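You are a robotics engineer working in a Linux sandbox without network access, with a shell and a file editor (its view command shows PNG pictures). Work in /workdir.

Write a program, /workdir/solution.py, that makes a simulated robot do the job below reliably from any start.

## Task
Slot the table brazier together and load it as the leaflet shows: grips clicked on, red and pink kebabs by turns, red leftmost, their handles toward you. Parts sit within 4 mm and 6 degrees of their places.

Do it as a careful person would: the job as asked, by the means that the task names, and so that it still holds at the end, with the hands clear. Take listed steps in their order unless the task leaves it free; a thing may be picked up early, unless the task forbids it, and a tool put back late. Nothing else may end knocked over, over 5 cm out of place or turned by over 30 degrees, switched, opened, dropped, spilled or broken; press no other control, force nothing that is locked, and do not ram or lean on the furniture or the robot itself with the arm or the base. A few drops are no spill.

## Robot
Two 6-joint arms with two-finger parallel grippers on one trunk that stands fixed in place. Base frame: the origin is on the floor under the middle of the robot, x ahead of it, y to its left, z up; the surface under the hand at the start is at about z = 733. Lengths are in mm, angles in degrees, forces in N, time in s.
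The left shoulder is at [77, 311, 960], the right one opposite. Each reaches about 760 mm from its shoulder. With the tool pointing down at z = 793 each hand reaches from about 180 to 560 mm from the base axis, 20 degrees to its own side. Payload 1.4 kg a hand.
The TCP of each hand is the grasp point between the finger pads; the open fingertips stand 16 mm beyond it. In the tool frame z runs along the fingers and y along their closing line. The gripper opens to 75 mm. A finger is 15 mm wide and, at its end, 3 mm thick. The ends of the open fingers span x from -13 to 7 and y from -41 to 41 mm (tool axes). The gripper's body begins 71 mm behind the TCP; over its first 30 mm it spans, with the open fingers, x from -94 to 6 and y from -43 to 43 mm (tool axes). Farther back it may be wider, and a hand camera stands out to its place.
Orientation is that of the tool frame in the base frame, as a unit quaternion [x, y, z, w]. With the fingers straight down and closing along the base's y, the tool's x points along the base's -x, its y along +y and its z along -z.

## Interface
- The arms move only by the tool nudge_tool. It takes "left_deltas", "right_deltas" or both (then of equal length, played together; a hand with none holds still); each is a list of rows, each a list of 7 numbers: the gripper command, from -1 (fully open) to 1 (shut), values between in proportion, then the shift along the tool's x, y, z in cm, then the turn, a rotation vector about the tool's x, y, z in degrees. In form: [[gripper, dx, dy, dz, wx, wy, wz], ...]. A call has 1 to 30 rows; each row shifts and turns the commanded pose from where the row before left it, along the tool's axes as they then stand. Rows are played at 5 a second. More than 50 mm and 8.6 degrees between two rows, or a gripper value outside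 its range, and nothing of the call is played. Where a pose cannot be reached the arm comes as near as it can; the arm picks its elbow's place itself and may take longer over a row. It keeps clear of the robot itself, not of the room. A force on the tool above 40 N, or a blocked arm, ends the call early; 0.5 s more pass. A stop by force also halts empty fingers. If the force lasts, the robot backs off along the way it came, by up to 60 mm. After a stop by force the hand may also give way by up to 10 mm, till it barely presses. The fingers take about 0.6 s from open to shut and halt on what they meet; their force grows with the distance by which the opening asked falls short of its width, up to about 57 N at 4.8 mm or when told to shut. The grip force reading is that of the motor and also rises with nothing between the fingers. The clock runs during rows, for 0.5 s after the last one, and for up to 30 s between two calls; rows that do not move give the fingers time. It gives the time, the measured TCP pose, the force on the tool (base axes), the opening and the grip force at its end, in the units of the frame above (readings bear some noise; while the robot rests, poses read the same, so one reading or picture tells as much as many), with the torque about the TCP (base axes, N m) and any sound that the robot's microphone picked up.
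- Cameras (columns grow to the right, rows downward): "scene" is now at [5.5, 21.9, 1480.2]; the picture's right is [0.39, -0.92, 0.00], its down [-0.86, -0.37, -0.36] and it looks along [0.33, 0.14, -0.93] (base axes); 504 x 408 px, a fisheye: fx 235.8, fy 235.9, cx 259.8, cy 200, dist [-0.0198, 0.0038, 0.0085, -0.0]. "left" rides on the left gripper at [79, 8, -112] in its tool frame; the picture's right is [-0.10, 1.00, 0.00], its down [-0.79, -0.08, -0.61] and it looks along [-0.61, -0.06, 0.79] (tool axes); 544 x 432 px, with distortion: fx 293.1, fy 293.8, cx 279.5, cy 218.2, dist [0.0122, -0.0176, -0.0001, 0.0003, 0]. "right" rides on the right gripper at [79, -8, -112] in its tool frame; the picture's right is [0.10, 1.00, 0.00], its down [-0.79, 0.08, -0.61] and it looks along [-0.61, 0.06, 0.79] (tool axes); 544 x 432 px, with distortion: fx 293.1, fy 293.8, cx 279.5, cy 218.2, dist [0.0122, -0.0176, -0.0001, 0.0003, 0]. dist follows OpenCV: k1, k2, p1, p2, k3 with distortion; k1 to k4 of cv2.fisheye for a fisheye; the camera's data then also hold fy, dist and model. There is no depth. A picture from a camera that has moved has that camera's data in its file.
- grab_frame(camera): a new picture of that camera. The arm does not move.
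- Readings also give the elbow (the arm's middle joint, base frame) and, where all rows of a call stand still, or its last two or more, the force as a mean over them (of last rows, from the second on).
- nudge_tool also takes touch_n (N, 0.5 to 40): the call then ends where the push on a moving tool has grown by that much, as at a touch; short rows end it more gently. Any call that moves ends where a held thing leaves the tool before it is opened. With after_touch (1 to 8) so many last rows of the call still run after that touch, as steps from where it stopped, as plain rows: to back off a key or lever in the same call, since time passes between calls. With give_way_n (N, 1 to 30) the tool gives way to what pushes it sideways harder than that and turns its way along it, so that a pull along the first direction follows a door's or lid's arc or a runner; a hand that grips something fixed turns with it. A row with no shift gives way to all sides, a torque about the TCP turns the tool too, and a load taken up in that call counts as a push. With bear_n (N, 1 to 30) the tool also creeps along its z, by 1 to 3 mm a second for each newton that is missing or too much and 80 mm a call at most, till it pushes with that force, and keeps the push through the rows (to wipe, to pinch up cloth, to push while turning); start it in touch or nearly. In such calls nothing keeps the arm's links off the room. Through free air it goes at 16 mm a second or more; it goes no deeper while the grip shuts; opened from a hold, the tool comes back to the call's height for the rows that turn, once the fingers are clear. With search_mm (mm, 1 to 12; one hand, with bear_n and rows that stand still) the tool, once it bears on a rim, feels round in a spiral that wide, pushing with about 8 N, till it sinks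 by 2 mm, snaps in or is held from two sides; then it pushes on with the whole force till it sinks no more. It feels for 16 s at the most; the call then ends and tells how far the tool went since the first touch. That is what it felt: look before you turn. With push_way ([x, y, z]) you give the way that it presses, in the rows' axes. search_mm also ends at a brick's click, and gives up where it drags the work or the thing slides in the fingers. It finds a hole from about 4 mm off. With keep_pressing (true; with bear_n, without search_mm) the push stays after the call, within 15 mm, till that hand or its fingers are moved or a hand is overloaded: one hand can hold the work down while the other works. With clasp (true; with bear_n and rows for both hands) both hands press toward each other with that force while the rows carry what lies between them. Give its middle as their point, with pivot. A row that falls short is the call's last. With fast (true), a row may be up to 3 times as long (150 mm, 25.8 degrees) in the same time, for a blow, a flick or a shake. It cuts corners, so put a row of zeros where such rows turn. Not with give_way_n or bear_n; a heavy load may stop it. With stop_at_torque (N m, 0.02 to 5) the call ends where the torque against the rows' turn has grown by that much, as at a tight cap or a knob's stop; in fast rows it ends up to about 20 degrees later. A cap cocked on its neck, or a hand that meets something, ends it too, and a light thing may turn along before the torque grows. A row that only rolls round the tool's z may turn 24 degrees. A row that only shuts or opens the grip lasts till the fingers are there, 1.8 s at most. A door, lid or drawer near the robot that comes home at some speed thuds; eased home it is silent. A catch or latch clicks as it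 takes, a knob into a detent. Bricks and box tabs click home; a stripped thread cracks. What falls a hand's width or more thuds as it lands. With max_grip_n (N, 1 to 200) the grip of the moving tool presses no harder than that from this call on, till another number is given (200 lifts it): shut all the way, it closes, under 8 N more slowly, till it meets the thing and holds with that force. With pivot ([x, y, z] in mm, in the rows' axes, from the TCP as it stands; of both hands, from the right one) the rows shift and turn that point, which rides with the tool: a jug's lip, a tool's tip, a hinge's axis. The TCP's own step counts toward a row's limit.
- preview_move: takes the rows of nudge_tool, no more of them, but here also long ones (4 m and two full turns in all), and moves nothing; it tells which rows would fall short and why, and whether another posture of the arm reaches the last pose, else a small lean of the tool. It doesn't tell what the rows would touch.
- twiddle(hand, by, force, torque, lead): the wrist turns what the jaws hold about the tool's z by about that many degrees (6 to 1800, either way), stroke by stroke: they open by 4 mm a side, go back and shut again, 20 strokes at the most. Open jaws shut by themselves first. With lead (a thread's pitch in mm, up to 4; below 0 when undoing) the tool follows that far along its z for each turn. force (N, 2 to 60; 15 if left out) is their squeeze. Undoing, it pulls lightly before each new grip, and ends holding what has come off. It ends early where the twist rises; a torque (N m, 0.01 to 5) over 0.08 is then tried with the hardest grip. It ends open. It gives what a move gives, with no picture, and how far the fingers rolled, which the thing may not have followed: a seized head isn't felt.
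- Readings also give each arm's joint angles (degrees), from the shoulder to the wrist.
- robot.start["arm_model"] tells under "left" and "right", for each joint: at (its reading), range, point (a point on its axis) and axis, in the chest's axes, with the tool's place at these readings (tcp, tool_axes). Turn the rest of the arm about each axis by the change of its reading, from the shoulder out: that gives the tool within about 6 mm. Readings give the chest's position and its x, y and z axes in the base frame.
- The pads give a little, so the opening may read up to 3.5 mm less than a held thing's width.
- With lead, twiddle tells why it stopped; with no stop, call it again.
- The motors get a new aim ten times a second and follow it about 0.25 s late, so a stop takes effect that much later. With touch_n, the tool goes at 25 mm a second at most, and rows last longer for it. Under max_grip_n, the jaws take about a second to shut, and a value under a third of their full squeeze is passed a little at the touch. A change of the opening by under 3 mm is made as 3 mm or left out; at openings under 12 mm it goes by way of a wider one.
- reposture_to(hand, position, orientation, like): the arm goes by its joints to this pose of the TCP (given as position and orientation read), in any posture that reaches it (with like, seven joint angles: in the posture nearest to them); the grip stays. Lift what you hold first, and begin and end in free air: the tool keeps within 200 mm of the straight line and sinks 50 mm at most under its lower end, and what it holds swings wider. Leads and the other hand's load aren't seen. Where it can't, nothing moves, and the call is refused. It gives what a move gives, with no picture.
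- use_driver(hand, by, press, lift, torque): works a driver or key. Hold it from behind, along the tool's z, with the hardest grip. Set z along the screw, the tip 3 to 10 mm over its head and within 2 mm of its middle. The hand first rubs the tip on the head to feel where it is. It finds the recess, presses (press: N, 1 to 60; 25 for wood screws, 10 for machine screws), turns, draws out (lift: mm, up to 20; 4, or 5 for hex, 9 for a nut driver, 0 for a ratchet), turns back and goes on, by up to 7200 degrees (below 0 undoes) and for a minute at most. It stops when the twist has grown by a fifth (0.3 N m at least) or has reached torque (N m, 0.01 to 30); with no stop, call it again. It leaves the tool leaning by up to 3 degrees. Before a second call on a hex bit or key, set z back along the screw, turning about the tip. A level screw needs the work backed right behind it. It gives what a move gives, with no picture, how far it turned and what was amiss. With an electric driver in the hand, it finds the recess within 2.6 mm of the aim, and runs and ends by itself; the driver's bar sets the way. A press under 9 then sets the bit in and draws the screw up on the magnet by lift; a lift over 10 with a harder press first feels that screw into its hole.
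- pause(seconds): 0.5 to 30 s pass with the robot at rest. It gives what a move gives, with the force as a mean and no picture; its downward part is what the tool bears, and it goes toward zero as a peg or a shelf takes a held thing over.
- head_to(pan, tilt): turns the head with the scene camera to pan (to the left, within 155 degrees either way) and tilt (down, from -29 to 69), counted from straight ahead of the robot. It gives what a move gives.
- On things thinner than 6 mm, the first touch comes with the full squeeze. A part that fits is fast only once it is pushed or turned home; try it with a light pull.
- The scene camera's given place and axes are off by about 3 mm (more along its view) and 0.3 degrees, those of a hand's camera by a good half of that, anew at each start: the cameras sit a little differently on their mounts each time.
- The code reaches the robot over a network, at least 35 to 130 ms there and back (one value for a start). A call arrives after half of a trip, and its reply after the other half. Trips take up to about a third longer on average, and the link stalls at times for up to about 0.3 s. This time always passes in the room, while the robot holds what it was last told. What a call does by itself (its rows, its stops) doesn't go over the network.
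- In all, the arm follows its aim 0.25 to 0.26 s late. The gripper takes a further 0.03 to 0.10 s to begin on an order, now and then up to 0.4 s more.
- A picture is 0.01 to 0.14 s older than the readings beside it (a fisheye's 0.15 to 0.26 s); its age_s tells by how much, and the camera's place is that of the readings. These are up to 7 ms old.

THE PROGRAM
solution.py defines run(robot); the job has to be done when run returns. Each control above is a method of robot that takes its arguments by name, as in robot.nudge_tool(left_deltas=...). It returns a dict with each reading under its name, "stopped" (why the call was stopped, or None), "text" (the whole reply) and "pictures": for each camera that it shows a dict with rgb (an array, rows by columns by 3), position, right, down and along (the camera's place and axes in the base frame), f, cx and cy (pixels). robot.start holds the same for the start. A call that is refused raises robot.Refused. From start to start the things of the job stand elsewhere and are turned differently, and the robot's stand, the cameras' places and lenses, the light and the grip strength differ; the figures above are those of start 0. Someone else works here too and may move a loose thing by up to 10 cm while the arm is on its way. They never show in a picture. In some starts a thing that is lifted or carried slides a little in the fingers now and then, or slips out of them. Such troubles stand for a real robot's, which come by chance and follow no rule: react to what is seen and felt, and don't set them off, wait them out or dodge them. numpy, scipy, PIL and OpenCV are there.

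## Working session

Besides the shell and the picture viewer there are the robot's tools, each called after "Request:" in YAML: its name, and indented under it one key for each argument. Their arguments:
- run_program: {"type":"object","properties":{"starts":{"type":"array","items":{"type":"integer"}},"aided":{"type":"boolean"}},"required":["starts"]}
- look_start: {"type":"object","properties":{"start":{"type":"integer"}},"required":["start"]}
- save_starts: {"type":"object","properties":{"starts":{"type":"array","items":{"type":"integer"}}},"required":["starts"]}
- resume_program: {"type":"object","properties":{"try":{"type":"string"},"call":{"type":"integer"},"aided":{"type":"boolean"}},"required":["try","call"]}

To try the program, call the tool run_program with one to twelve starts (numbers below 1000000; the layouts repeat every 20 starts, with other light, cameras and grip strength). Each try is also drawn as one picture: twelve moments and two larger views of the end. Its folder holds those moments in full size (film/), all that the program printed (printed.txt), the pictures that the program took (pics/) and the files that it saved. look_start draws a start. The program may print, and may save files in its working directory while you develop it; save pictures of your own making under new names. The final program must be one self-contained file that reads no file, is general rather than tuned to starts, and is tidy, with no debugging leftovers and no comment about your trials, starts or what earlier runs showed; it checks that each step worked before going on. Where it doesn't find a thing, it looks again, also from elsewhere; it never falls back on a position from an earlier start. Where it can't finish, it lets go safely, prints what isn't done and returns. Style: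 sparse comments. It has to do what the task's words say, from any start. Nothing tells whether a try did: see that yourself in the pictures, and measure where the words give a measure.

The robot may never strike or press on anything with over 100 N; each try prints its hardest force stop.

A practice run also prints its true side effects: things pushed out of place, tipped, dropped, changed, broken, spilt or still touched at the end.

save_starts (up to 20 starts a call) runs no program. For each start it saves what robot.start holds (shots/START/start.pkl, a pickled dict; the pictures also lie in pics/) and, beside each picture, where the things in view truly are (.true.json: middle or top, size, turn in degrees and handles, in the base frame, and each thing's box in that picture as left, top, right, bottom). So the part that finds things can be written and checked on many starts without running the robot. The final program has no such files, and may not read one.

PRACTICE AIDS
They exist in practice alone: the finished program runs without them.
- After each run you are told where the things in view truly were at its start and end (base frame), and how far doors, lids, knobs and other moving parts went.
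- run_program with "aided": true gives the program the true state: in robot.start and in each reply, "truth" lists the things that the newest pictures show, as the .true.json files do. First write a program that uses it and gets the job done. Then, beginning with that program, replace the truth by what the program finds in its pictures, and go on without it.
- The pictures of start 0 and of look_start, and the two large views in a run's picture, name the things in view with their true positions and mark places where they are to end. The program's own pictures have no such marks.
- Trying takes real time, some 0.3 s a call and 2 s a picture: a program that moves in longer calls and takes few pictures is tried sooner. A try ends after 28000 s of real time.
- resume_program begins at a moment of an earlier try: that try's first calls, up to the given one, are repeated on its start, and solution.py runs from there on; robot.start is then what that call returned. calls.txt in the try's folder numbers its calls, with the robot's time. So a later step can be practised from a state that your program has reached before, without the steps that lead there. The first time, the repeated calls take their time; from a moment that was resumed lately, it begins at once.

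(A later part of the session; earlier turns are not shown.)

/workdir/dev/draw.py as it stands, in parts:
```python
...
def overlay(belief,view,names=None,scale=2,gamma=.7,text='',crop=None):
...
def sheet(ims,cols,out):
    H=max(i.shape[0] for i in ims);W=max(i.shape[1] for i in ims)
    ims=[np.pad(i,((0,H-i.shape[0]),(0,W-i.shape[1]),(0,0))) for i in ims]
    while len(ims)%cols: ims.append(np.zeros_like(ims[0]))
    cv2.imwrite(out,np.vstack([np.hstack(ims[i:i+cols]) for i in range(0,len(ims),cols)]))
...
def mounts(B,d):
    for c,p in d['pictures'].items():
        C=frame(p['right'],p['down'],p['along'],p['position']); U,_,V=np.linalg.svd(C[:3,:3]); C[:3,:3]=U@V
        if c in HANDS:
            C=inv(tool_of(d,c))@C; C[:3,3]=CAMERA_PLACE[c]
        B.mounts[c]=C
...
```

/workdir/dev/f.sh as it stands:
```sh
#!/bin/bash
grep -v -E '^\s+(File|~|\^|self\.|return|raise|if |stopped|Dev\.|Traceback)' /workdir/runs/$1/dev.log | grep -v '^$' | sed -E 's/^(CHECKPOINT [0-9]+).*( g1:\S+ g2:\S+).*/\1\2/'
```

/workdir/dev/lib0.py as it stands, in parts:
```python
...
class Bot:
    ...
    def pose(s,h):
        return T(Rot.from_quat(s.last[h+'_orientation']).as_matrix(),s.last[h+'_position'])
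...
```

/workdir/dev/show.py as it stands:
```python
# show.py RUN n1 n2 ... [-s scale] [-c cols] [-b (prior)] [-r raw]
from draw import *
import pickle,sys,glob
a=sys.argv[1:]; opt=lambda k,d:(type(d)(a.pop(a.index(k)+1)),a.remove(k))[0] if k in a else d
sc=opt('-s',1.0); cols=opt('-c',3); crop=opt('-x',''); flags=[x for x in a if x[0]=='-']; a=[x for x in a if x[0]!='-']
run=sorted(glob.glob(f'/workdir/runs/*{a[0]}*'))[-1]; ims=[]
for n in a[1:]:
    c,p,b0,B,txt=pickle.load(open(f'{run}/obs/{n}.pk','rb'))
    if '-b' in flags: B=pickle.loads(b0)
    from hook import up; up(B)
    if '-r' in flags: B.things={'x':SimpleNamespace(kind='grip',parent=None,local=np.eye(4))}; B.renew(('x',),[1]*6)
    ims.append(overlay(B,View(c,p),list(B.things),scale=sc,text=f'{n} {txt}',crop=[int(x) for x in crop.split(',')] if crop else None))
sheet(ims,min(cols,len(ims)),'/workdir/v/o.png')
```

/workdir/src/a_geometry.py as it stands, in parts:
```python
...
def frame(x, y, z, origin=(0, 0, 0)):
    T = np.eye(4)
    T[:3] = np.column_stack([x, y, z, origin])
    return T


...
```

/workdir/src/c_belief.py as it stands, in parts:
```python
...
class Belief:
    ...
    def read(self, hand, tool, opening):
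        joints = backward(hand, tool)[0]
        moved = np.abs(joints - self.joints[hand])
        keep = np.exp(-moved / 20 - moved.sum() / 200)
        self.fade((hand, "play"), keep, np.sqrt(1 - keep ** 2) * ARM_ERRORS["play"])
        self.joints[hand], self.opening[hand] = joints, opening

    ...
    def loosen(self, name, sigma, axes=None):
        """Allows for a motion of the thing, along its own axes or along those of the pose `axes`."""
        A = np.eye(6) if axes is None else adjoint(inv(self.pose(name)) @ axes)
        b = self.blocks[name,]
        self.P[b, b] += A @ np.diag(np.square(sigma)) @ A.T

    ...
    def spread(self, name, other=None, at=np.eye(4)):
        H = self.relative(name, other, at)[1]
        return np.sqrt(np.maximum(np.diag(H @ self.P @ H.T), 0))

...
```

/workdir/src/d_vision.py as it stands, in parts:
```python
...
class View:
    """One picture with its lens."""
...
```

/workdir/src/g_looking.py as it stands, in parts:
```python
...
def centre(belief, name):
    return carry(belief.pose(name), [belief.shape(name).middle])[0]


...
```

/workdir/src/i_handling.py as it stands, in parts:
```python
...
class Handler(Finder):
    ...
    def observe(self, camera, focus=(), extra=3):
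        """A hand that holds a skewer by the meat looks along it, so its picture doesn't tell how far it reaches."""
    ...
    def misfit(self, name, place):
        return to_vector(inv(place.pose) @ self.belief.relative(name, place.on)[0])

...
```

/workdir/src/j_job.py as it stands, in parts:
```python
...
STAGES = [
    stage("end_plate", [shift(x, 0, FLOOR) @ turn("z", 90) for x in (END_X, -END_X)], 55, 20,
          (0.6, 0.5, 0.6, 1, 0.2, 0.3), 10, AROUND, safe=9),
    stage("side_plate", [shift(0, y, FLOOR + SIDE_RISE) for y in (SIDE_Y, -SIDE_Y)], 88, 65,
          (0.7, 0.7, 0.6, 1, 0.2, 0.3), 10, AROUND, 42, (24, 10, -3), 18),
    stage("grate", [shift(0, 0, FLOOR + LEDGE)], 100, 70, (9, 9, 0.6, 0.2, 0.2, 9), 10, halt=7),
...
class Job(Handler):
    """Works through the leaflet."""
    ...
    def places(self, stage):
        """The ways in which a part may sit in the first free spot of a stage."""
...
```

```bash
cd /workdir; cat src/b_shapes.py | sed -n 1,215p
```

```text
from a_geometry import *  # DEV


# ---------------------------------------------------------------- shapes

# Log brightness, log red/green and log green/blue, relative to the table top.
WOOD, DARK, BROWN, RED, PINK, WHITE, ANY = range(7)
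COLOURS = np.array([[0, 0, 0], [-0.8, -0.18, -0.33], [-0.4, 0.11, -0.04], [-0.45, 0.5, -0.3], [0.15, 0.05, -0.26],
                    [0.12, -0.18, -0.27], [0, 0, 0]])
UPRIGHT = turn("x", 90)
LENGTHWISE = frame((0, 1, 0), (0, 0, 1), (1, 0, 0))


class Shape:
    """Convex solids, for collisions and hiding, and the edges that a camera can see."""

    def __init__(self):
        self.solids, self.lines, self.slack = [], [], 0.35

    def solid(self, points, colour):
        self.solids.append((np.asarray(points, float), colour))

    def block(self, xs, ys, zs, colour, edges=False):
        self.solid(list(itertools.product(xs, ys, zs)), colour)
        if edges:
            self.prism([(xs[0], ys[0]), (xs[1], ys[0]), (xs[1], ys[1]), (xs[0], ys[1])], zs, colour)

    def line(self, a, b, normals, colour, widths=(99, 99)):
        self.lines.append((np.array(a, float), np.array(b, float), unit(normals), widths, colour, self.slack))

    def prism(self, outline, span, colour, at=np.eye(4), solid=False, ends=(0, 1), face=99, creases=True):
        """Edges of an outline, drawn out along z of `at`. The material lies to the left of the outline."""
        a = np.array(outline, float)
        loops = [carry(at, np.c_[a, np.full(len(a), z)]) for z in span]
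        step = np.roll(loops[0], -1, 0) - loops[0]
        axis, depth = at[:3, 2], span[1] - span[0]
        out = unit(np.cross(step, axis))
        for i in range(len(a)):
            for end in ends:
                self.line(loops[end][i], loops[end][i] + step[i], (out[i], axis * (2 * end - 1)), colour,
                          (depth, face))
            if depth > 6:
                self.line(loops[0][i], loops[1][i], (out[i - 1], out[i]), colour,
                          norm(step[[i - 1, i]]) * creases)
        if solid:
            self.solid(np.vstack(loops), colour)

    def lathe(self, profile, colour, sides=10):
        """A round body along x, from its radii along it. Only its outline counts, and not its ends."""
        rings = np.array([np.c_[np.full(sides, x), circle(r, sides)] for x, r in profile])
        ahead = np.roll(rings, -1, 1)
        out = np.cross((ahead - rings)[:-1], np.diff(rings, axis=0))
        for k, i in np.ndindex(out.shape[:2]):
            self.line(rings[k, i], rings[k + 1, i], out[k, [i - 1, i]], colour, (0, 0))
            if k:
                self.line(rings[k, i], ahead[k, i], out[k - 1:k + 1, i], colour, (0, 0))
        self.solid(np.vstack(rings), colour)

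    def finish(self, spacing=12.0):
        self.hulls = [hull(points.tobytes(), spacing) for points, _ in self.solids]
        self.planes = np.vstack([planes for planes, _ in self.hulls])
        self.counts = np.array([len(planes) for planes, _ in self.hulls])
        self.colours = np.array([colour for _, colour in self.solids])
        self.skin = np.vstack([skin for _, skin in self.hulls])
        self.corners = np.vstack([points for points, _ in self.solids])
        self.middle = (self.corners.min(0) + self.corners.max(0)) / 2
        self.radius = norm(self.corners - self.middle).max()
        rows = []
        for k, (a, b, normals, widths, colour, slack) in enumerate(self.lines):
            length = norm(b - a)
            n = int(np.clip(length / 3, 1, 6 + length / 10))
            rows += [np.r_[a + (b - a) * (i + 0.75) / (n + 0.5), (b - a) / length, normals.ravel(), widths,
                           length / n, colour, k + slack / 10] for i in range(n)]
        self.samples = np.array(rows).reshape(-1, 17)
        return self


@functools.lru_cache(maxsize=4000)
def hull(raw, spacing):
    """Face planes of a convex solid, and points spread over its edges and faces."""
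    points = np.frombuffer(raw).reshape(-1, 3)
    convex = ConvexHull(points)
    planes = convex.equations[np.unique(convex.equations.round(3), axis=0, return_index=True)[1]]
    skin = [points]
    pairs = {tuple(sorted(pair)) for face in convex.simplices for pair in itertools.combinations(face, 2)}
    for i, j in sorted(pairs):
        faces = (np.abs(points[[i, j]] @ planes[:, :3].T + planes[:, 3]) < 0.05).all(0).sum()
        n = int(norm(points[i] - points[j]) / (spacing if faces > 1 else 2 * spacing))
        skin.append(np.linspace(points[i], points[j], n + 2)[1:-1])
    skin = np.vstack(skin)
    extra = skin[len(points):]
    extra = extra[np.unique((extra / (0.6 * spacing)).round(), axis=0, return_index=True)[1]]
    return planes, np.vstack([points, extra])


def mirrored(half):
    return half + [(-x, z) for x, z in half[::-1]]


def rounded(x, y, r, n=4):
    quarter = [(x - r + r * np.cos(t * DEG), y - r + r * np.sin(t * DEG)) for t in np.linspace(0, 90, n)]
    return mirrored([(a, -b) for a, b in quarter[::-1]] + quarter)


def circle(r, n, x=0.0, y=0.0, phase=0.0):
    t = (phase + np.arange(n) * 360 / n) * DEG
    return np.c_[x + r * np.cos(t), y + r * np.sin(t)]


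FLOOR, END_X, SIDE_Y, LEDGE, TAB_TOP, SIDE_RISE, NOTCH = 9.0, 122.0, 65.0, 35.0, 125.0, 30.0, 67.0
NOTCHES, HOLES = (-95, -57, -19, 19, 57, 95), np.array([(x, 0, 28) for x in range(-90, 91, 30)])


def base_shape():
    s = Shape()
    s.block((-148, 148), (-100.5, 100.5), (4, FLOOR), DARK)
    s.prism(rounded(150, 102.5, 10), (12, 17.3), DARK, ends=(1,), face=0)
    for a in (1, -1):
        s.block((-144, 144), sorted((a * 98.5, a * 102.5)), (5.5, 17.3), DARK)
        s.block(sorted((a * 146, a * 150)), (-96, 96), (5.5, 17.3), DARK)
        for b in (1, -1):
            x0, x1 = a * END_X - 8, a * END_X + 8
            s.block((x0, x1), sorted((b * 70, b * 97)), (FLOOR, 29), ANY)
            for x, out in ((x0, -1), (x1, 1)):
                s.line((x, b * 70, 29), (x, b * 97, 29), ((out, 0, 0), UP), ANY, (25, 4))
            s.line((x0, b * 97, 29), (x1, b * 97, 29), ((0, b, 0), UP), ANY, (25, 4))
    s.slack = 1.3
    s.prism(rounded(150, 102.5, 10), (10, 15), DARK, ends=(0,))
    return s.finish(20)


def end_plate_shape():
    s = Shape()
    s.prism(mirrored([(90, 0), (90, 91), (86, 95), (70, 95), (67, 92), (67, 60), (63, 60), (63, 92), (60, 95),
                      (15, 95), (15, 121), (11, TAB_TOP)]), (-1.5, 1.5), DARK, UPRIGHT)
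    for xs, zs in [((-90, 90), (0, 60)), ((-63, 63), (60, 95)), ((67, 90), (60, 95)), ((-90, -67), (60, 95)),
                   ((-15, 15), (95, TAB_TOP))]:
        s.block(xs, (-1.5, 1.5), zs, DARK)
    s.block((-45, 45), (-16, 16), (LEDGE - 4, LEDGE), DARK, edges=True)
    return s.finish()


def side_plate_shape():
    s = Shape()
    half = [(117, 0), (120, 3), (120, 30), (124, 30), (124, 3), (127, 0), (140, 0), (140, 71), (136, 75)]
    for x in NOTCHES[:2:-1]:
        half += [(x + 9, 75), (x + 6, NOTCH), (x - 6, NOTCH), (x - 9, 75)]
    s.prism(mirrored(half), (-1.5, 1.5), ANY, UPRIGHT)
    for x, _, z in HOLES:
        s.prism(circle(4.5, 8, x, z)[::-1], (-1.5, 1.5), ANY, UPRIGHT)
    for xs, zs in [((-120, 120), (0, 30)), ((124, 140), (0, 30)), ((-140, -124), (0, 30)), ((-140, 140), (30, NOTCH))]:
        s.block(xs, (-1.5, 1.5), zs, ANY)
    for a, b in zip((-148,) + NOTCHES, NOTCHES + (148,)):
        s.block((a + 8, b - 8), (-1.5, 1.5), (NOTCH, 75), ANY)
    return s.finish()


def grate_shape():
    s = Shape()
    s.prism(mirrored([(113.7, -58.4), (113.7, 58.4)]), (0, 3), DARK, face=7)
    bars = np.linspace(-55.3, 55.3, 9)
    for y in bars:
        s.block((-114, 114), (y - 3, y + 3), (0, 3), DARK)
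    for x in (-110, 0, 110):
        s.block((x - 3.7, x + 3.7), (-58.4, 58.4), (0, 3), DARK)
    for a in (1, -1):
        x0, x1 = sorted((a * 3.5, a * 106.2))
        for y0, y1 in zip(bars[:-1] + 3, bars[1:] - 3):
            s.prism([(x0, y0), (x0, y1), (x1, y1), (x1, y0)], (0, 3), DARK, face=7)
        for y in (-22.5, 22.5):
            s.block(sorted((a * 36, a * 97)), (y - 3, y + 3), (3, 12), DARK)
    s.block((-2.2, 2.2), (-13.5, 13.5), (3, 31.5), DARK, edges=True)
    return s.finish(20)


def briquette_shape():
    s = Shape()
    s.prism(circle(18, 6), (-43, 43), DARK, LENGTHWISE, solid=True)
    return s.finish()


def grip_shape():
    s = Shape()
    s.prism(mirrored([(29.6, 0.4), (29.6, 25.6)]), (-6.1, 6.1), BROWN, UPRIGHT, solid=True)
    return s.finish(8)


MEAT = {RED: [(-52, 14.4), (52, 14.4)], PINK: [(-55.3, 6), (-49.8, 12.2), (45.8, 12.2), (52.3, 6)]}


def kebab_shape(meat, roll=np.eye(4)):
    s = Shape()
    s.slack = 0.55
    s.prism(rounded(7.3, 6.1, 2.5, 3), (-159.3, -96), BROWN, roll @ LENGTHWISE, solid=True, face=0, creases=False)
    for a, b in ((-96, -48), (48, 89.5)):
        s.prism([(a, -4.6), (b, -4.6), (b, 4.6), (a, 4.6)], (-1, 1), ANY, roll, solid=True)
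    s.slack = 1.3
    s.lathe(MEAT[meat], meat)
    return s.finish()


def tray_shape():
    s = Shape()
    s.block((-142, 142), (-149, 149), (0, 4), WHITE)
    s.slack = 1.2
    s.prism(rounded(144, 151, 14), (3, 10), WHITE, face=0)
    for a in (1, -1):
        s.block((-138, 138), sorted((a * 147, a * 151)), (0, 11), WHITE)
        s.block(sorted((a * 140, a * 144)), (-145, 145), (0, 11), WHITE)
    return s.finish(30)


RACK_PITCH, RACK_FLOOR = 55.0, 6.0
```

```bash
cd /workdir/dev; cat > t90.py <<'EOF'
# replay 074_330's pictures on 076's belief
import sys; sys.path[:0]=['/workdir/src','/workdir/dev']
from j_job import *
from draw import *
import pickle,json,hook,g_looking
np.set_printoptions(precision=1,suppress=True,linewidth=170)
g_looking.note=print
d=pickle.load(open('/workdir/runs/076_start330/ck87.pk','rb'))
J=Job.__new__(Job); J.__dict__.update(d); B=J.belief
def load(n):
    f=f'/workdir/runs/074_start330/pics/{n}'; p=json.load(open(f+'.json')); p['rgb']=cv2.imread(f+'.png')[:,:,::-1]; return p
def goto(n):
    c=n.split('_')[1]; p=load(n); C=frame(p['right'],p['down'],p['along'],p['position']); C[:3,:3]=Rotation.from_matrix(C[:3,:3]).as_matrix()
    B.read(c,C@inv(B.mounts[c]),B.opening[c]); return c,View(c,p)
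place=J.places(STAGES[0])[0]; name='end_plate2'
B.loosen(name,[2,.3,2,.5,2,.5],B.pose('left'))
ims=[]
for n in ('116_left','119_left','123_left','124_right'):
    if n=='123_left': goto('124_right')
    c,v=goto(n); J.picture=lambda cam:v
    print(n,'before',J.misfit(name,place),B.spread(name,'base'))
    r=J.observe(c,[name,'base'])
    print('   ',{k:(round(f.seen),round(f.quality,2),round(f.step,1),f.moved) for k,f in r.items()},J.misfit(name,place),B.spread(name,'base'),centre(B,name),centre(B,'base'))
    ims.append(overlay(B,v,scale=1.6,gamma=.55))
sheet(ims,2,'/workdir/v/o.png')
EOF
python3 t90.py
```

```text
116_left before [-201.  -455.4   53.9    0.2   -1.    18.8] [3.8 1.2 2.7 0.5 2.1 0.5]
    {'end_plate2': (37, np.float64(0.94), np.float64(0.6), False), 'base': (0, 0.0, 0.0, False)} [-202.6 -456.    54.5    0.    -0.4   18.9] [1.5 0.9 1.5 0.2 0.5 0.2] [652.5 437.9 858.7] [466.7  93.8 749.3]
119_left before [ 0.6  3.8 56.   0.2 -0.2 -0. ] [1.6 1.  1.4 0.2 0.5 0.2]
    {'pink_kebab2': (15, np.float64(1.0), np.float64(0.9), False), 'tray': (10, np.float64(0.97), np.float64(0.3), False), 'red_kebab2': (15, np.float64(0.85), np.float64(0.9), False), 'end_plate2': (37, np.float64(0.89), np.float64(0.4), False), 'base': (9, np.float64(0.98), np.float64(2.1), False)} [-0.3  4.9 57.2  0.3  0.1 -0.2] [1.1 0.3 0.8 0.1 0.4 0.2] [473.4 -32.6 861.4] [466.6  93.9 749.2]
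123_left before [ 1.3 -1.3 26.5 -0.3  0.   0.1] [1.2 0.6 0.9 0.2 0.4 0.2]
    {'red_kebab1': (21, np.float64(0.83), np.float64(2.0), False), 'red_kebab2': (17, np.float64(0.9), np.float64(1.4), False), 'tray': (11, np.float64(0.93), np.float64(0.4), False), 'end_plate2': (38, np.float64(0.82), np.float64(0.2), False), 'base': (10, np.float64(0.98), np.float64(0.9), False)} [-0.2 -1.5 27.2 -0.2  0.1  0.2] [1.  0.2 0.7 0.1 0.3 0.1] [472.9 -26.7 831.3] [466.7  94.  749.2]
124_right before [-0.2 -1.5 27.2 -0.2  0.1  0.2] [1.  0.2 0.7 0.1 0.3 0.1]
    {'red_kebab1': (15, np.float64(0.74), np.float64(0.5), False), 'briquette2': (13, np.float64(0.96), np.float64(1.0), False), 'end_plate2': (41, np.float64(0.86), np.float64(3.9), False), 'base': (14, np.float64(0.77), np.float64(1.2), True)} [ 1.7 -6.2 29.4 -0.  -0.2  0. ] [1.1 1.6 0.5 0.3 0.3 0.9] [471.3 -26.5 833.1] [466.6  89.5 749.1]
```

View /workdir/v/o.png

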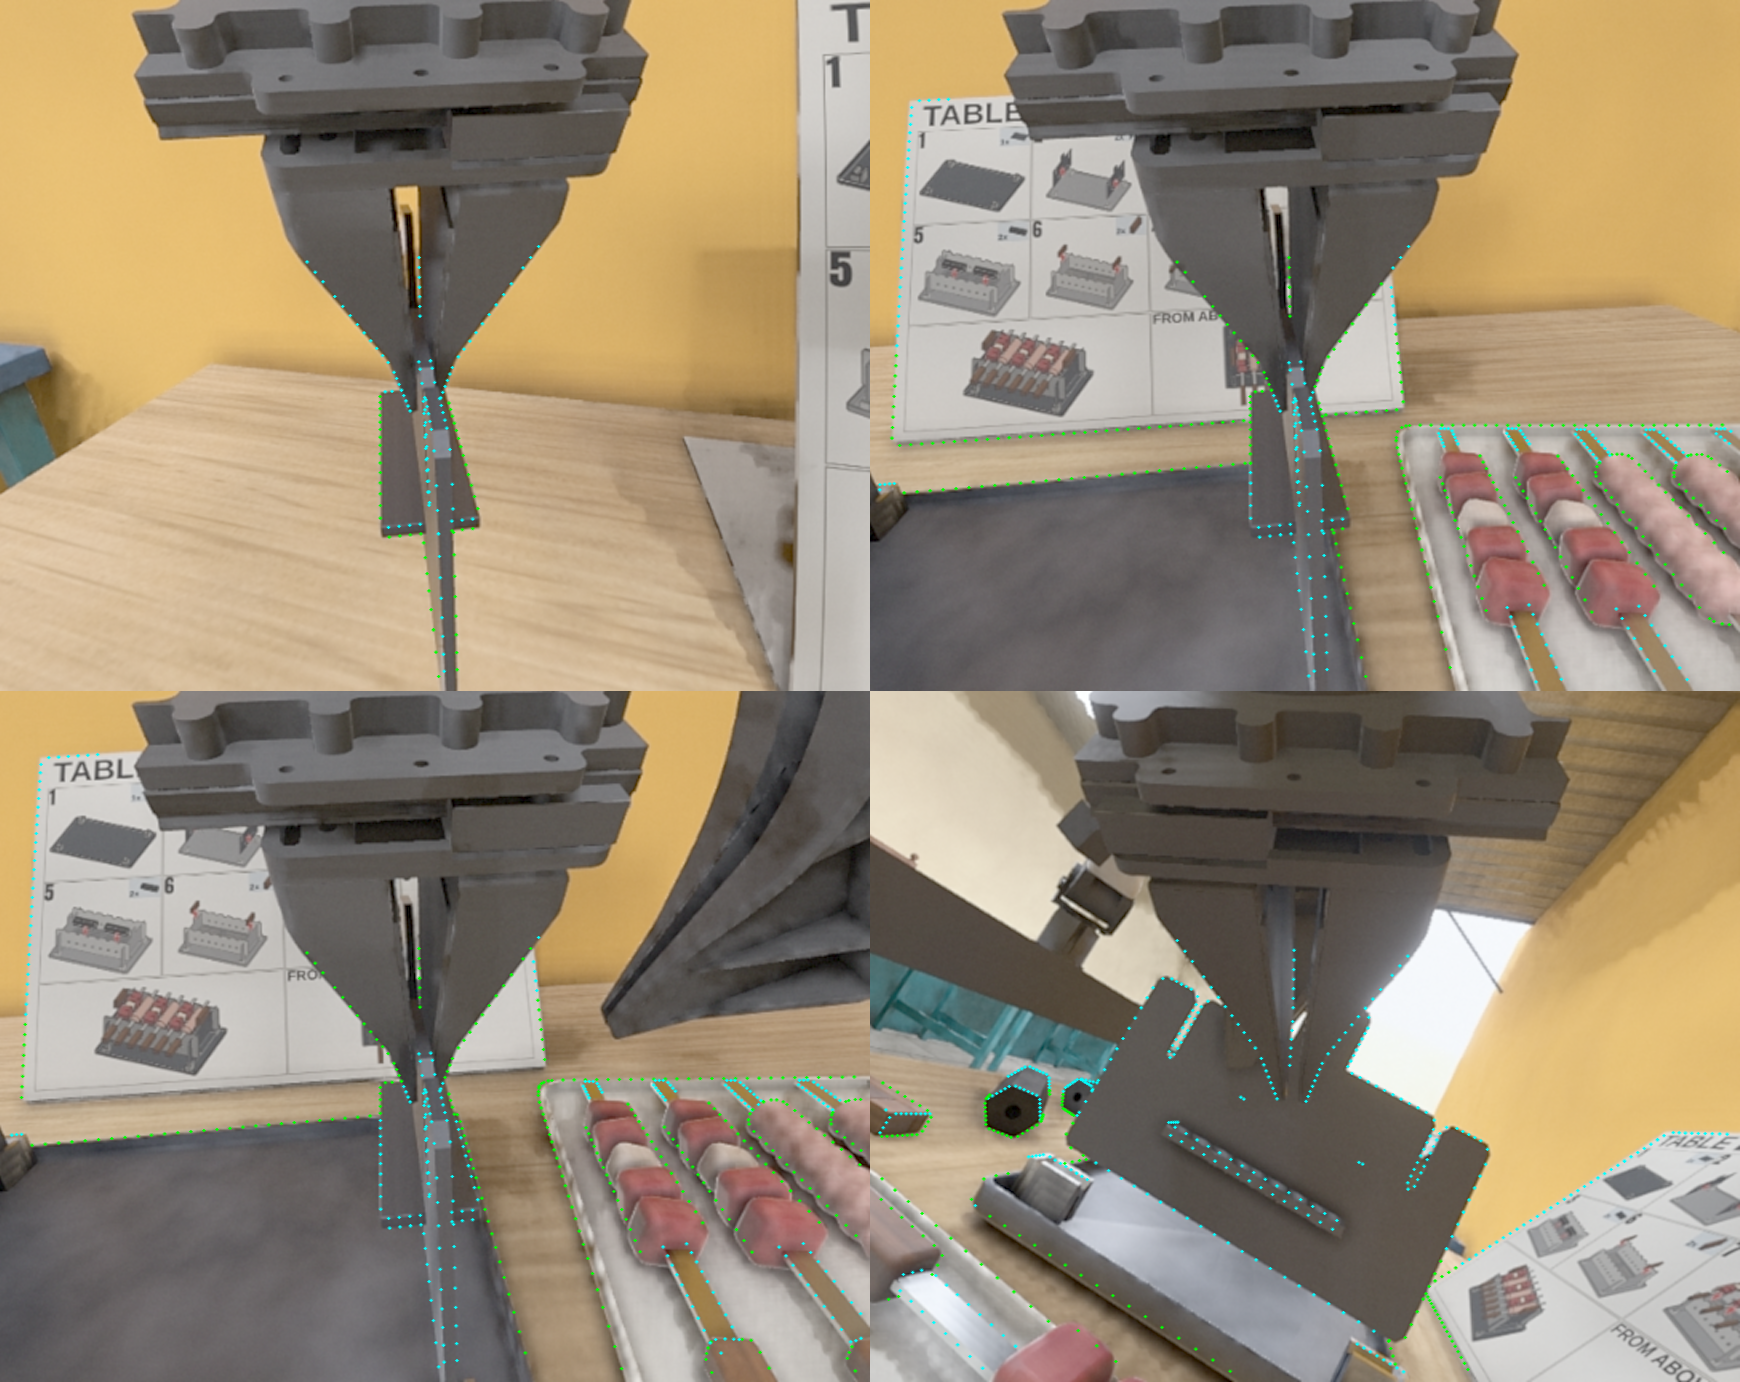

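```bash
cd /workdir/dev; cat > t91.py <<'EOF'
# quality of landmark fits of things already placed
import glob,re,collections,numpy as np
S={'end_':'E','side':'S','grat':'G','briq':'Q','grip':'g','red_':'r','pink':'p'}
q=collections.defaultdict(list); bad=[]
for f in sorted(glob.glob('/workdir/runs/0[67]*/dev.log')):
    placed=set(); cur=None
    for l in open(f):
        m=re.match(r'\s+put (\w+)',l)
        if m: n=m.group(1); cur=S[n[:4]]+(n[-1] if n[-1].isdigit() else ''); placed.discard(cur)
        if l.strip().startswith('placed'): placed.add(cur)
        m=re.match(r'\s+\[(\d+)\] ([LRS]) (.*)',l)
        if m and m.group(2)!='S':
            for t in m.group(3).split():
                n,v=t.split(':'); n=n.rstrip('*'); s,qq,st=map(float,v.split('/'))
                if n in placed and s>12:
                    q[n[0]].append(qq)
                    if qq<50 and n[0] in 'ES': bad.append((f.split('/')[3],m.group(1),cur,m.group(3)))
for k,v in q.items(): print(k,len(v),np.percentile(v,[0.2,1,3,10,50]))
print(len(bad))
for b in bad[:40]: print(*b)
EOF
python3 t91.py; ls -d /workdir/runs/*/dev.log | wc -l
```

```text
p 375 [38.212 48.22  58.22  73.4   87.   ]
E 1106 [31.42 48.05 57.   70.5  88.  ]
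S 1656 [41.62 52.55 60.   69.   83.  ]
G 509 [42.048 48.    56.24  65.    80.   ]
Q 25 [68.384 69.92  73.76  79.6   89.   ]
g 291 [43.64 50.   55.7  68.   81.  ]
r 730 [64.29 70.   74.   79.   89.  ]
28
062_start228 212 G S2:27/89/0.8 E2:13/36/0.4 E1:8/79/1.8 G*:242/91/1.0 B*:0/0/0.0
064_start234 182 G S1:45/88/0.4 E2:20/48/0.9 S2:29/84/2.4 G*:236/88/1.4 B*:0/0/0.0
064_start235 156 E2 B:10/98/0.4 E1:18/43/1.0 E2*:41/81/1.5
064_start235 512 p1 T:16/100/1.0 p3:16/98/1.5 E2:20/41/1.4 p2*:22/91/0.5
064_start235 518 p1 T:16/100/0.8 p3:15/97/0.6 E2:20/39/0.5 p2*:23/93/1.1
064_start236 272 Q1 S1:27/71/0.5 E2:11/91/0.2 S2:21/49/0.7 Q1*:11/79/1.0
064_start236 283 Q2 G:70/88/0.8 S1:52/92/0.7 S2:53/43/0.9 Q2*:28/92/0.4 B*:0/0/0.0
064_start237 622 p3 S1:25/46/2.1 g2:10/27/1.3 p3*:25/86/0.8 B*:0/0/0.0
064_start239 292 G S1:48/93/1.9 E1:17/57/1.4 E2:13/42/0.4 G*:235/88/1.2 B*:0/0/0.0
064_start239 329 G S1:82/89/1.2 S2:40/45/0.8 G*:120/84/1.2
064_start239 492 g1 G:91/85/0.5 S2:45/46/0.5 T:10/99/0.4 g1*:14/100/0.5 E1*:16/92/0.9
068_start300 243 G S2:38/80/2.4 E1:16/83/1.4 E2:14/43/0.7 G*:239/93/1.2 B*:0/0/0.0
068_start300 301 Q1 E1:59/86/2.8 S2:43/49/1.3 S1:35/83/1.5 Q1*:0/0/0.0
068_start300 337 g2 S2:43/79/1.5 S1:39/49/0.8 E2:11/98/0.8 g2*:15/100/1.3
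068_start312 268 G S1:48/86/1.0 E1:18/49/1.1 E2:14/59/1.5 G*:243/89/0.3 B*:0/0/0.0
068_start316 184 S1 E1:19/49/0.5 E2:12/85/0.9 B:9/99/0.4 S1*:56/70/0.6
068_start316 268 Q1 G:94/90/2.4 E2:49/31/0.5 S1:43/82/2.3 Q1*:19/90/0.8
068_start316 396 r3 S1:55/87/1.1 S2:29/49/1.2 r3*:12/94/0.9 B*:15/96/0.7
071_start302 136 S1 E2:19/49/0.6 E1:15/97/0.6 T:8/76/0.2 S1*:48/72/1.9
071_start305 180 S2 E2:25/25/2.4 S1:38/28/1.2 g1:11/11/0.4 S2*:49/86/0.4 B*:6/0/0.0
071_start305 180 S2 E2:25/25/2.4 S1:38/28/1.2 g1:11/11/0.4 S2*:49/86/0.4 B*:6/0/0.0
071_start305 183 S2 E2:26/16/1.0 S1:44/23/0.8 g1:9/9/0.0 S2*:48/84/0.3 B*:6/0/0.0
071_start305 183 S2 E2:26/16/1.0 S1:44/23/0.8 g1:9/9/0.0 S2*:48/84/0.3 B*:6/0/0.0
071_start313 201 G S1:104/91/1.1 S2:29/48/0.9 E1:14/61/0.6 G*:128/82/0.5
071_start316 400 r2 S1:51/81/2.7 S2:24/38/0.7 r2*:14/99/0.3 B*:14/100/0.7
071_start318 308 G S1:48/92/2.4 E1:18/33/0.3 E2:13/36/0.4 G*:238/87/0.4 B*:0/0/0.0
071_start318 308 G S1:48/92/2.4 E1:18/33/0.3 E2:13/36/0.4 G*:238/87/0.4 B*:0/0/0.0
071_start318 372 Q1 S1:52/77/1.2 Q2:21/84/0.5 S2:31/41/0.8 Q1*:12/83/0.6 B*:7/100/0.1
139
```

```bash
cd /workdir/dev; cat > t92.py <<'EOF'
import glob,re,collections,numpy as np
np.set_printoptions(precision=1,suppress=True)
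q=collections.defaultdict(list)
for f in sorted(glob.glob('/workdir/runs/0[567]*/dev.log')):
    for l in open(f):
        m=re.match(r'\s+put ([a-z_]+)',l)
        if m: n=m.group(1)
        m=re.match(r'\s+(down|placed|halt [\d.]+|dip \(.*?\)) \[(.*?)\]',l)
        if m: q[n,m.group(1).split()[0]].append((np.array(m.group(2).split(),float),f.split('/')[3]))
for k,v in sorted(q.items()):
    a=np.abs([x for x,_ in v]); print(k,len(v),'x',np.percentile(a[:,0],[50,95,99,100]),'y',np.percentile(a[:,1],[50,95,99,100]),v[a[:,1].argmax()][1])
EOF
python3 t92.py
```

```text
('briquette', 'down') 107 x [0.3 1.  1.5 2.3] y [0.4 1.5 2.5 3.1] 053_start65
('briquette', 'halt') 90 x [0.5 1.5 1.9 2.3] y [0.5 1.2 1.6 2. ] 071_start305
('briquette', 'placed') 105 x [0.5 1.5 2.4 3.4] y [0.4 2.2 3.4 6. ] 053_start76
('end_plate', 'dip') 115 x [0.4 1.3 1.7 2.5] y [0.6 1.3 2.1 2.6] 059_start223
('end_plate', 'down') 115 x [0.5 1.3 2.4 3. ] y [0.5 1.4 1.9 2.3] 059_start223
('end_plate', 'placed') 115 x [0.3 0.7 0.9 3.4] y [0.1 0.4 0.5 2.6] 053_start67
('grate', 'dip') 56 x [0.6 1.6 3.9 5.8] y [0.6 1.7 2.3 2.9] 064_start239
('grate', 'down') 55 x [0.5 1.7 2.5 3.1] y [0.5 2.4 7.2 9.1] 064_start239
('grate', 'halt') 47 x [0.8 3.2 3.9 4. ] y [ 0.8  5.  11.3 12.1] 064_start239
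('grate', 'placed') 54 x [0.5 1.7 2.7 3.6] y [0.8 4.4 8.3 9.3] 064_start239
('grip', 'dip') 270 x [0.4 1.2 1.5 1.9] y [0.6 2.1 2.7 3.1] 054_start61
('grip', 'down') 95 x [0.5 1.3 1.6 2.4] y [0.4 1.1 1.3 1.7] 068_start300
('grip', 'placed') 94 x [0.2 0.5 0.6 0.9] y [0.1 0.2 0.3 0.3] 054_start69
('pink_kebab', 'down') 144 x [0.6 2.  4.  4.8] y [0.4 2.2 2.8 3.4] 059_start224
('pink_kebab', 'placed') 140 x [0.8 2.  2.9 3.7] y [0.2 0.6 0.9 1. ] 053_start67
('red_kebab', 'down') 137 x [0.8 2.2 3.7 4. ] y [0.5 1.5 1.8 2.3] 059_start223
('red_kebab', 'placed') 137 x [0.6 2.1 3.3 4.9] y [0.2 0.6 1.  1.4] 071_start318
('side_plate', 'dip') 132 x [0.5 2.1 3.5 3.8] y [0.6 2.2 2.8 3. ] 052_start105
('side_plate', 'down') 114 x [0.5 1.9 3.4 6.1] y [0.4 1.6 2.2 2.4] 052_start105
('side_plate', 'halt') 96 x [0.5 1.4 1.7 2. ] y [0.5 1.9 5.3 9. ] 071_start305
('side_plate', 'placed') 104 x [0.3 0.6 1.3 1.5] y [0.2 0.7 0.9 2.4] 059_start220
```

```bash
cd /workdir; bash dev/f.sh 071_start305 | grep -A32 "CHECKPOINT 16[0-9]" | cut -c1-200 | head -50
```

```text
CHECKPOINT 168 g1:6/0/180 g2:7/1/179
    choose ('left', 'side_plate2') flat [  3.5   0.   59.9 171.2   0.  -55.6] 4.5
  [172] L G:116/84/0.9 S2*:55/81/0.5
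    at grasp [ 0.4 -0.1 -0.5]
    closed 2.9 [-1.3  0.6 -0.9  0.   0.2 -0.1]
  [178] L G:117/82/3.2 S2*:48/89/0.3
    in hand 2.9 [-0.7  0.  -0.8 -0.1  0.3  0.1] 
CHECKPOINT 178 g1:6/0/180 g2:7/1/179
    put side_plate2 left ('side_plate', 1) [ 3. inf]
    doubt {'left'} 0.26 0.3 False 0.25 [ 0. -0. -0.  0. -0. -0.]
    doubt {'left'} 0.26 0.69 False 1.0 [ 1.8  0.4 -0.5 -1.2  0.  -0.6]
  [180] L E2:25/25/2.4 S1:38/28/1.2 g1:11/11/0.4 S2*:49/86/0.4 B*:6/0/0.0
    blind [-0.5  1.5 74.1  0.1 -0.  -0.4]
    doubt {'left'} 0.21 0.29 False 0.25 [ 0. -0. -0.  0. -0. -0.]
    doubt {'left'} 0.21 0.69 False 1.0 [ 1.6  0.4 -0.5 -0.8  0.1 -0.4]
  [183] L E2:26/16/1.0 S1:44/23/0.8 g1:9/9/0.0 S2*:48/84/0.3 B*:6/0/0.0
  [184] R G:70/87/0.9 E1:29/92/1.5 S1:33/86/1.6 S2*:51/43/1.5 B*:10/100/1.0
    mouth [-0.3  1.4 74.1  0.1 -0.  -0.4] [1.5 0.9 1.4 0.2 0.6 0.2]
    dip (0, 0) [-3.  -1.2 64.7 -0.5  1.  -0.1] [ 1.4 -1.9  9.4]
    dip (0, 1.5) [-3.7 -0.6 64.3 -0.7  1.1 -0.2] [ 2.1 -2.3  8.9]
    dip (0, -1.5) [-2.7 -1.4 56.2 -0.1  0.4 -0.3] [ 0.4 -2.3  1.2]
    doubt {'left'} 0.34 0.5 False 0.25 [ 0.5  0.  -0.1 -0.3  0.2 -0. ]
    doubt {'left'} 0.34 0.75 True 1.0 [ 0.9  0.5 -0.4 -1.  -0.2 -0.7]
  [197] L E2:23/91/0.6 S1:37/65/0.4 S2*:47/93/0.4
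    halt 42 [ 1.6 -9.  39.8 -0.3 -0.3  1.1]
    halt [ 0.2  0.6 41.9  0.2 -0.2  0.2]
    down [ 0.4 -1.3 -3.  -0.1  0.1  0.4] [ 1.1  0.7 -0.1]
  [207] R G:70/89/1.2 E1:26/92/0.6 Q2:14/99/0.7 S2*:40/74/0.9
    placed [ 0.3 -0.1 -0.4 -0.1  0.  -0.1]
CHECKPOINT 207 g1:6/0/180 g2:7/1/179
    choose ('left', 'grate') flat [   0.    -2.    23.6 -114.   114.    24.2] 1.6
  [211] L G*:224/92/2.8
    at grasp [ 0.7 -0.   0. ]
```

```bash
cd /workdir/dev; cat > t93.py <<'EOF'
import glob,re
seen=set()
for f in sorted(glob.glob('/workdir/runs/0[567]*/dev.log')):
    L=open(f).read().split('\n')
    for i,l in enumerate(L):
        m=re.match(r"\s+doubt \{(.*?)\} ([\d.]+) ([\d.]+) (\w+) 1.0",l)
        if m and m.group(4)=='False' and float(m.group(3))>float(m.group(2))+0.15 and float(m.group(3))>0.5:
            nxt=next(x for x in L[i:] if x.startswith('  ['))
            print(f.split('/')[3],l.strip()[6:100],nxt)
EOF
python3 t93.py | cut -c1-220
```

```text
053_start65 {'left'} 0.44 0.69 False 1.0 [ 1.8  0.7 -0.5 -0.6 -0.1 -0.5]   [185] L E2:24/26/0.6 S1:38/62/1.9 g1:9/28/0.4 S2*:47/85/0.3 B*:6/3/0.1
053_start76 {'left'} 0.45 0.68 False 1.0 [-0.1 -0.2  0.5  0.7  0.1  0.4]   [105] L S2:37/16/1.7 E2*:40/67/1.0
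055_start216 {'left'} 0.47 0.68 False 1.0 [-0.3 -0.2  0.3  0.8  0.1  0.2]   [117] L S2:38/23/0.4 E2*:40/67/1.2
059_start225 {'left'} 0.46 0.63 False 1.0 [ 2.1  0.3 -0.4 -0.4 -0.2 -0.3]   [188] L E2:27/27/1.7 S1:38/69/1.7 g2:11/19/0.2 S2*:47/80/0.5 B*:6/4/0.0
064_start237 {'right'} 0.45 0.7 False 1.0 [-0.6 -0.3 -0.   0.1  0.2 -0.2]   [622] R S1:25/46/2.1 g2:10/27/1.3 p3*:25/86/0.8 B*:0/0/0.0
071_start305 {'left'} 0.26 0.69 False 1.0 [ 1.8  0.4 -0.5 -1.2  0.  -0.6]   [180] L E2:25/25/2.4 S1:38/28/1.2 g1:11/11/0.4 S2*:49/86/0.4 B*:6/0/0.0
071_start305 {'left'} 0.21 0.69 False 1.0 [ 1.6  0.4 -0.5 -0.8  0.1 -0.4]   [183] L E2:26/16/1.0 S1:44/23/0.8 g1:9/9/0.0 S2*:48/84/0.3 B*:6/0/0.0
```

```bash
cd /workdir; ls runs/071_start305/obs runs/059_start225/obs runs/053_start65/obs 2>&1 | head -5; ls runs/071_start305 | head; cd dev; python3 show.py 071_start305 180 183 184 197 -c 2 -s 1.5
```

```text
runs/053_start65/obs:
10.pk
104.pk
108.pk
114.pk
calls.txt
ck0.pk
ck101.pk
ck111.pk
ck126.pk
ck139.pk
ck149.pk
ck168.pk
ck178.pk
ck207.pkTraceback (most recent call last):
  File "/workdir/dev/show.py", line 8, in <module>
    c,p,b0,B,txt=pickle.load(open(f'{run}/obs/{n}.pk','rb'))
                             ~~~~^^^^^^^^^^^^^^^^^^^^^^^^^^
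FileNotFoundError: [Errno 2] No such file or directory: '/workdir/runs/071_start305/obs/180.pk'
```

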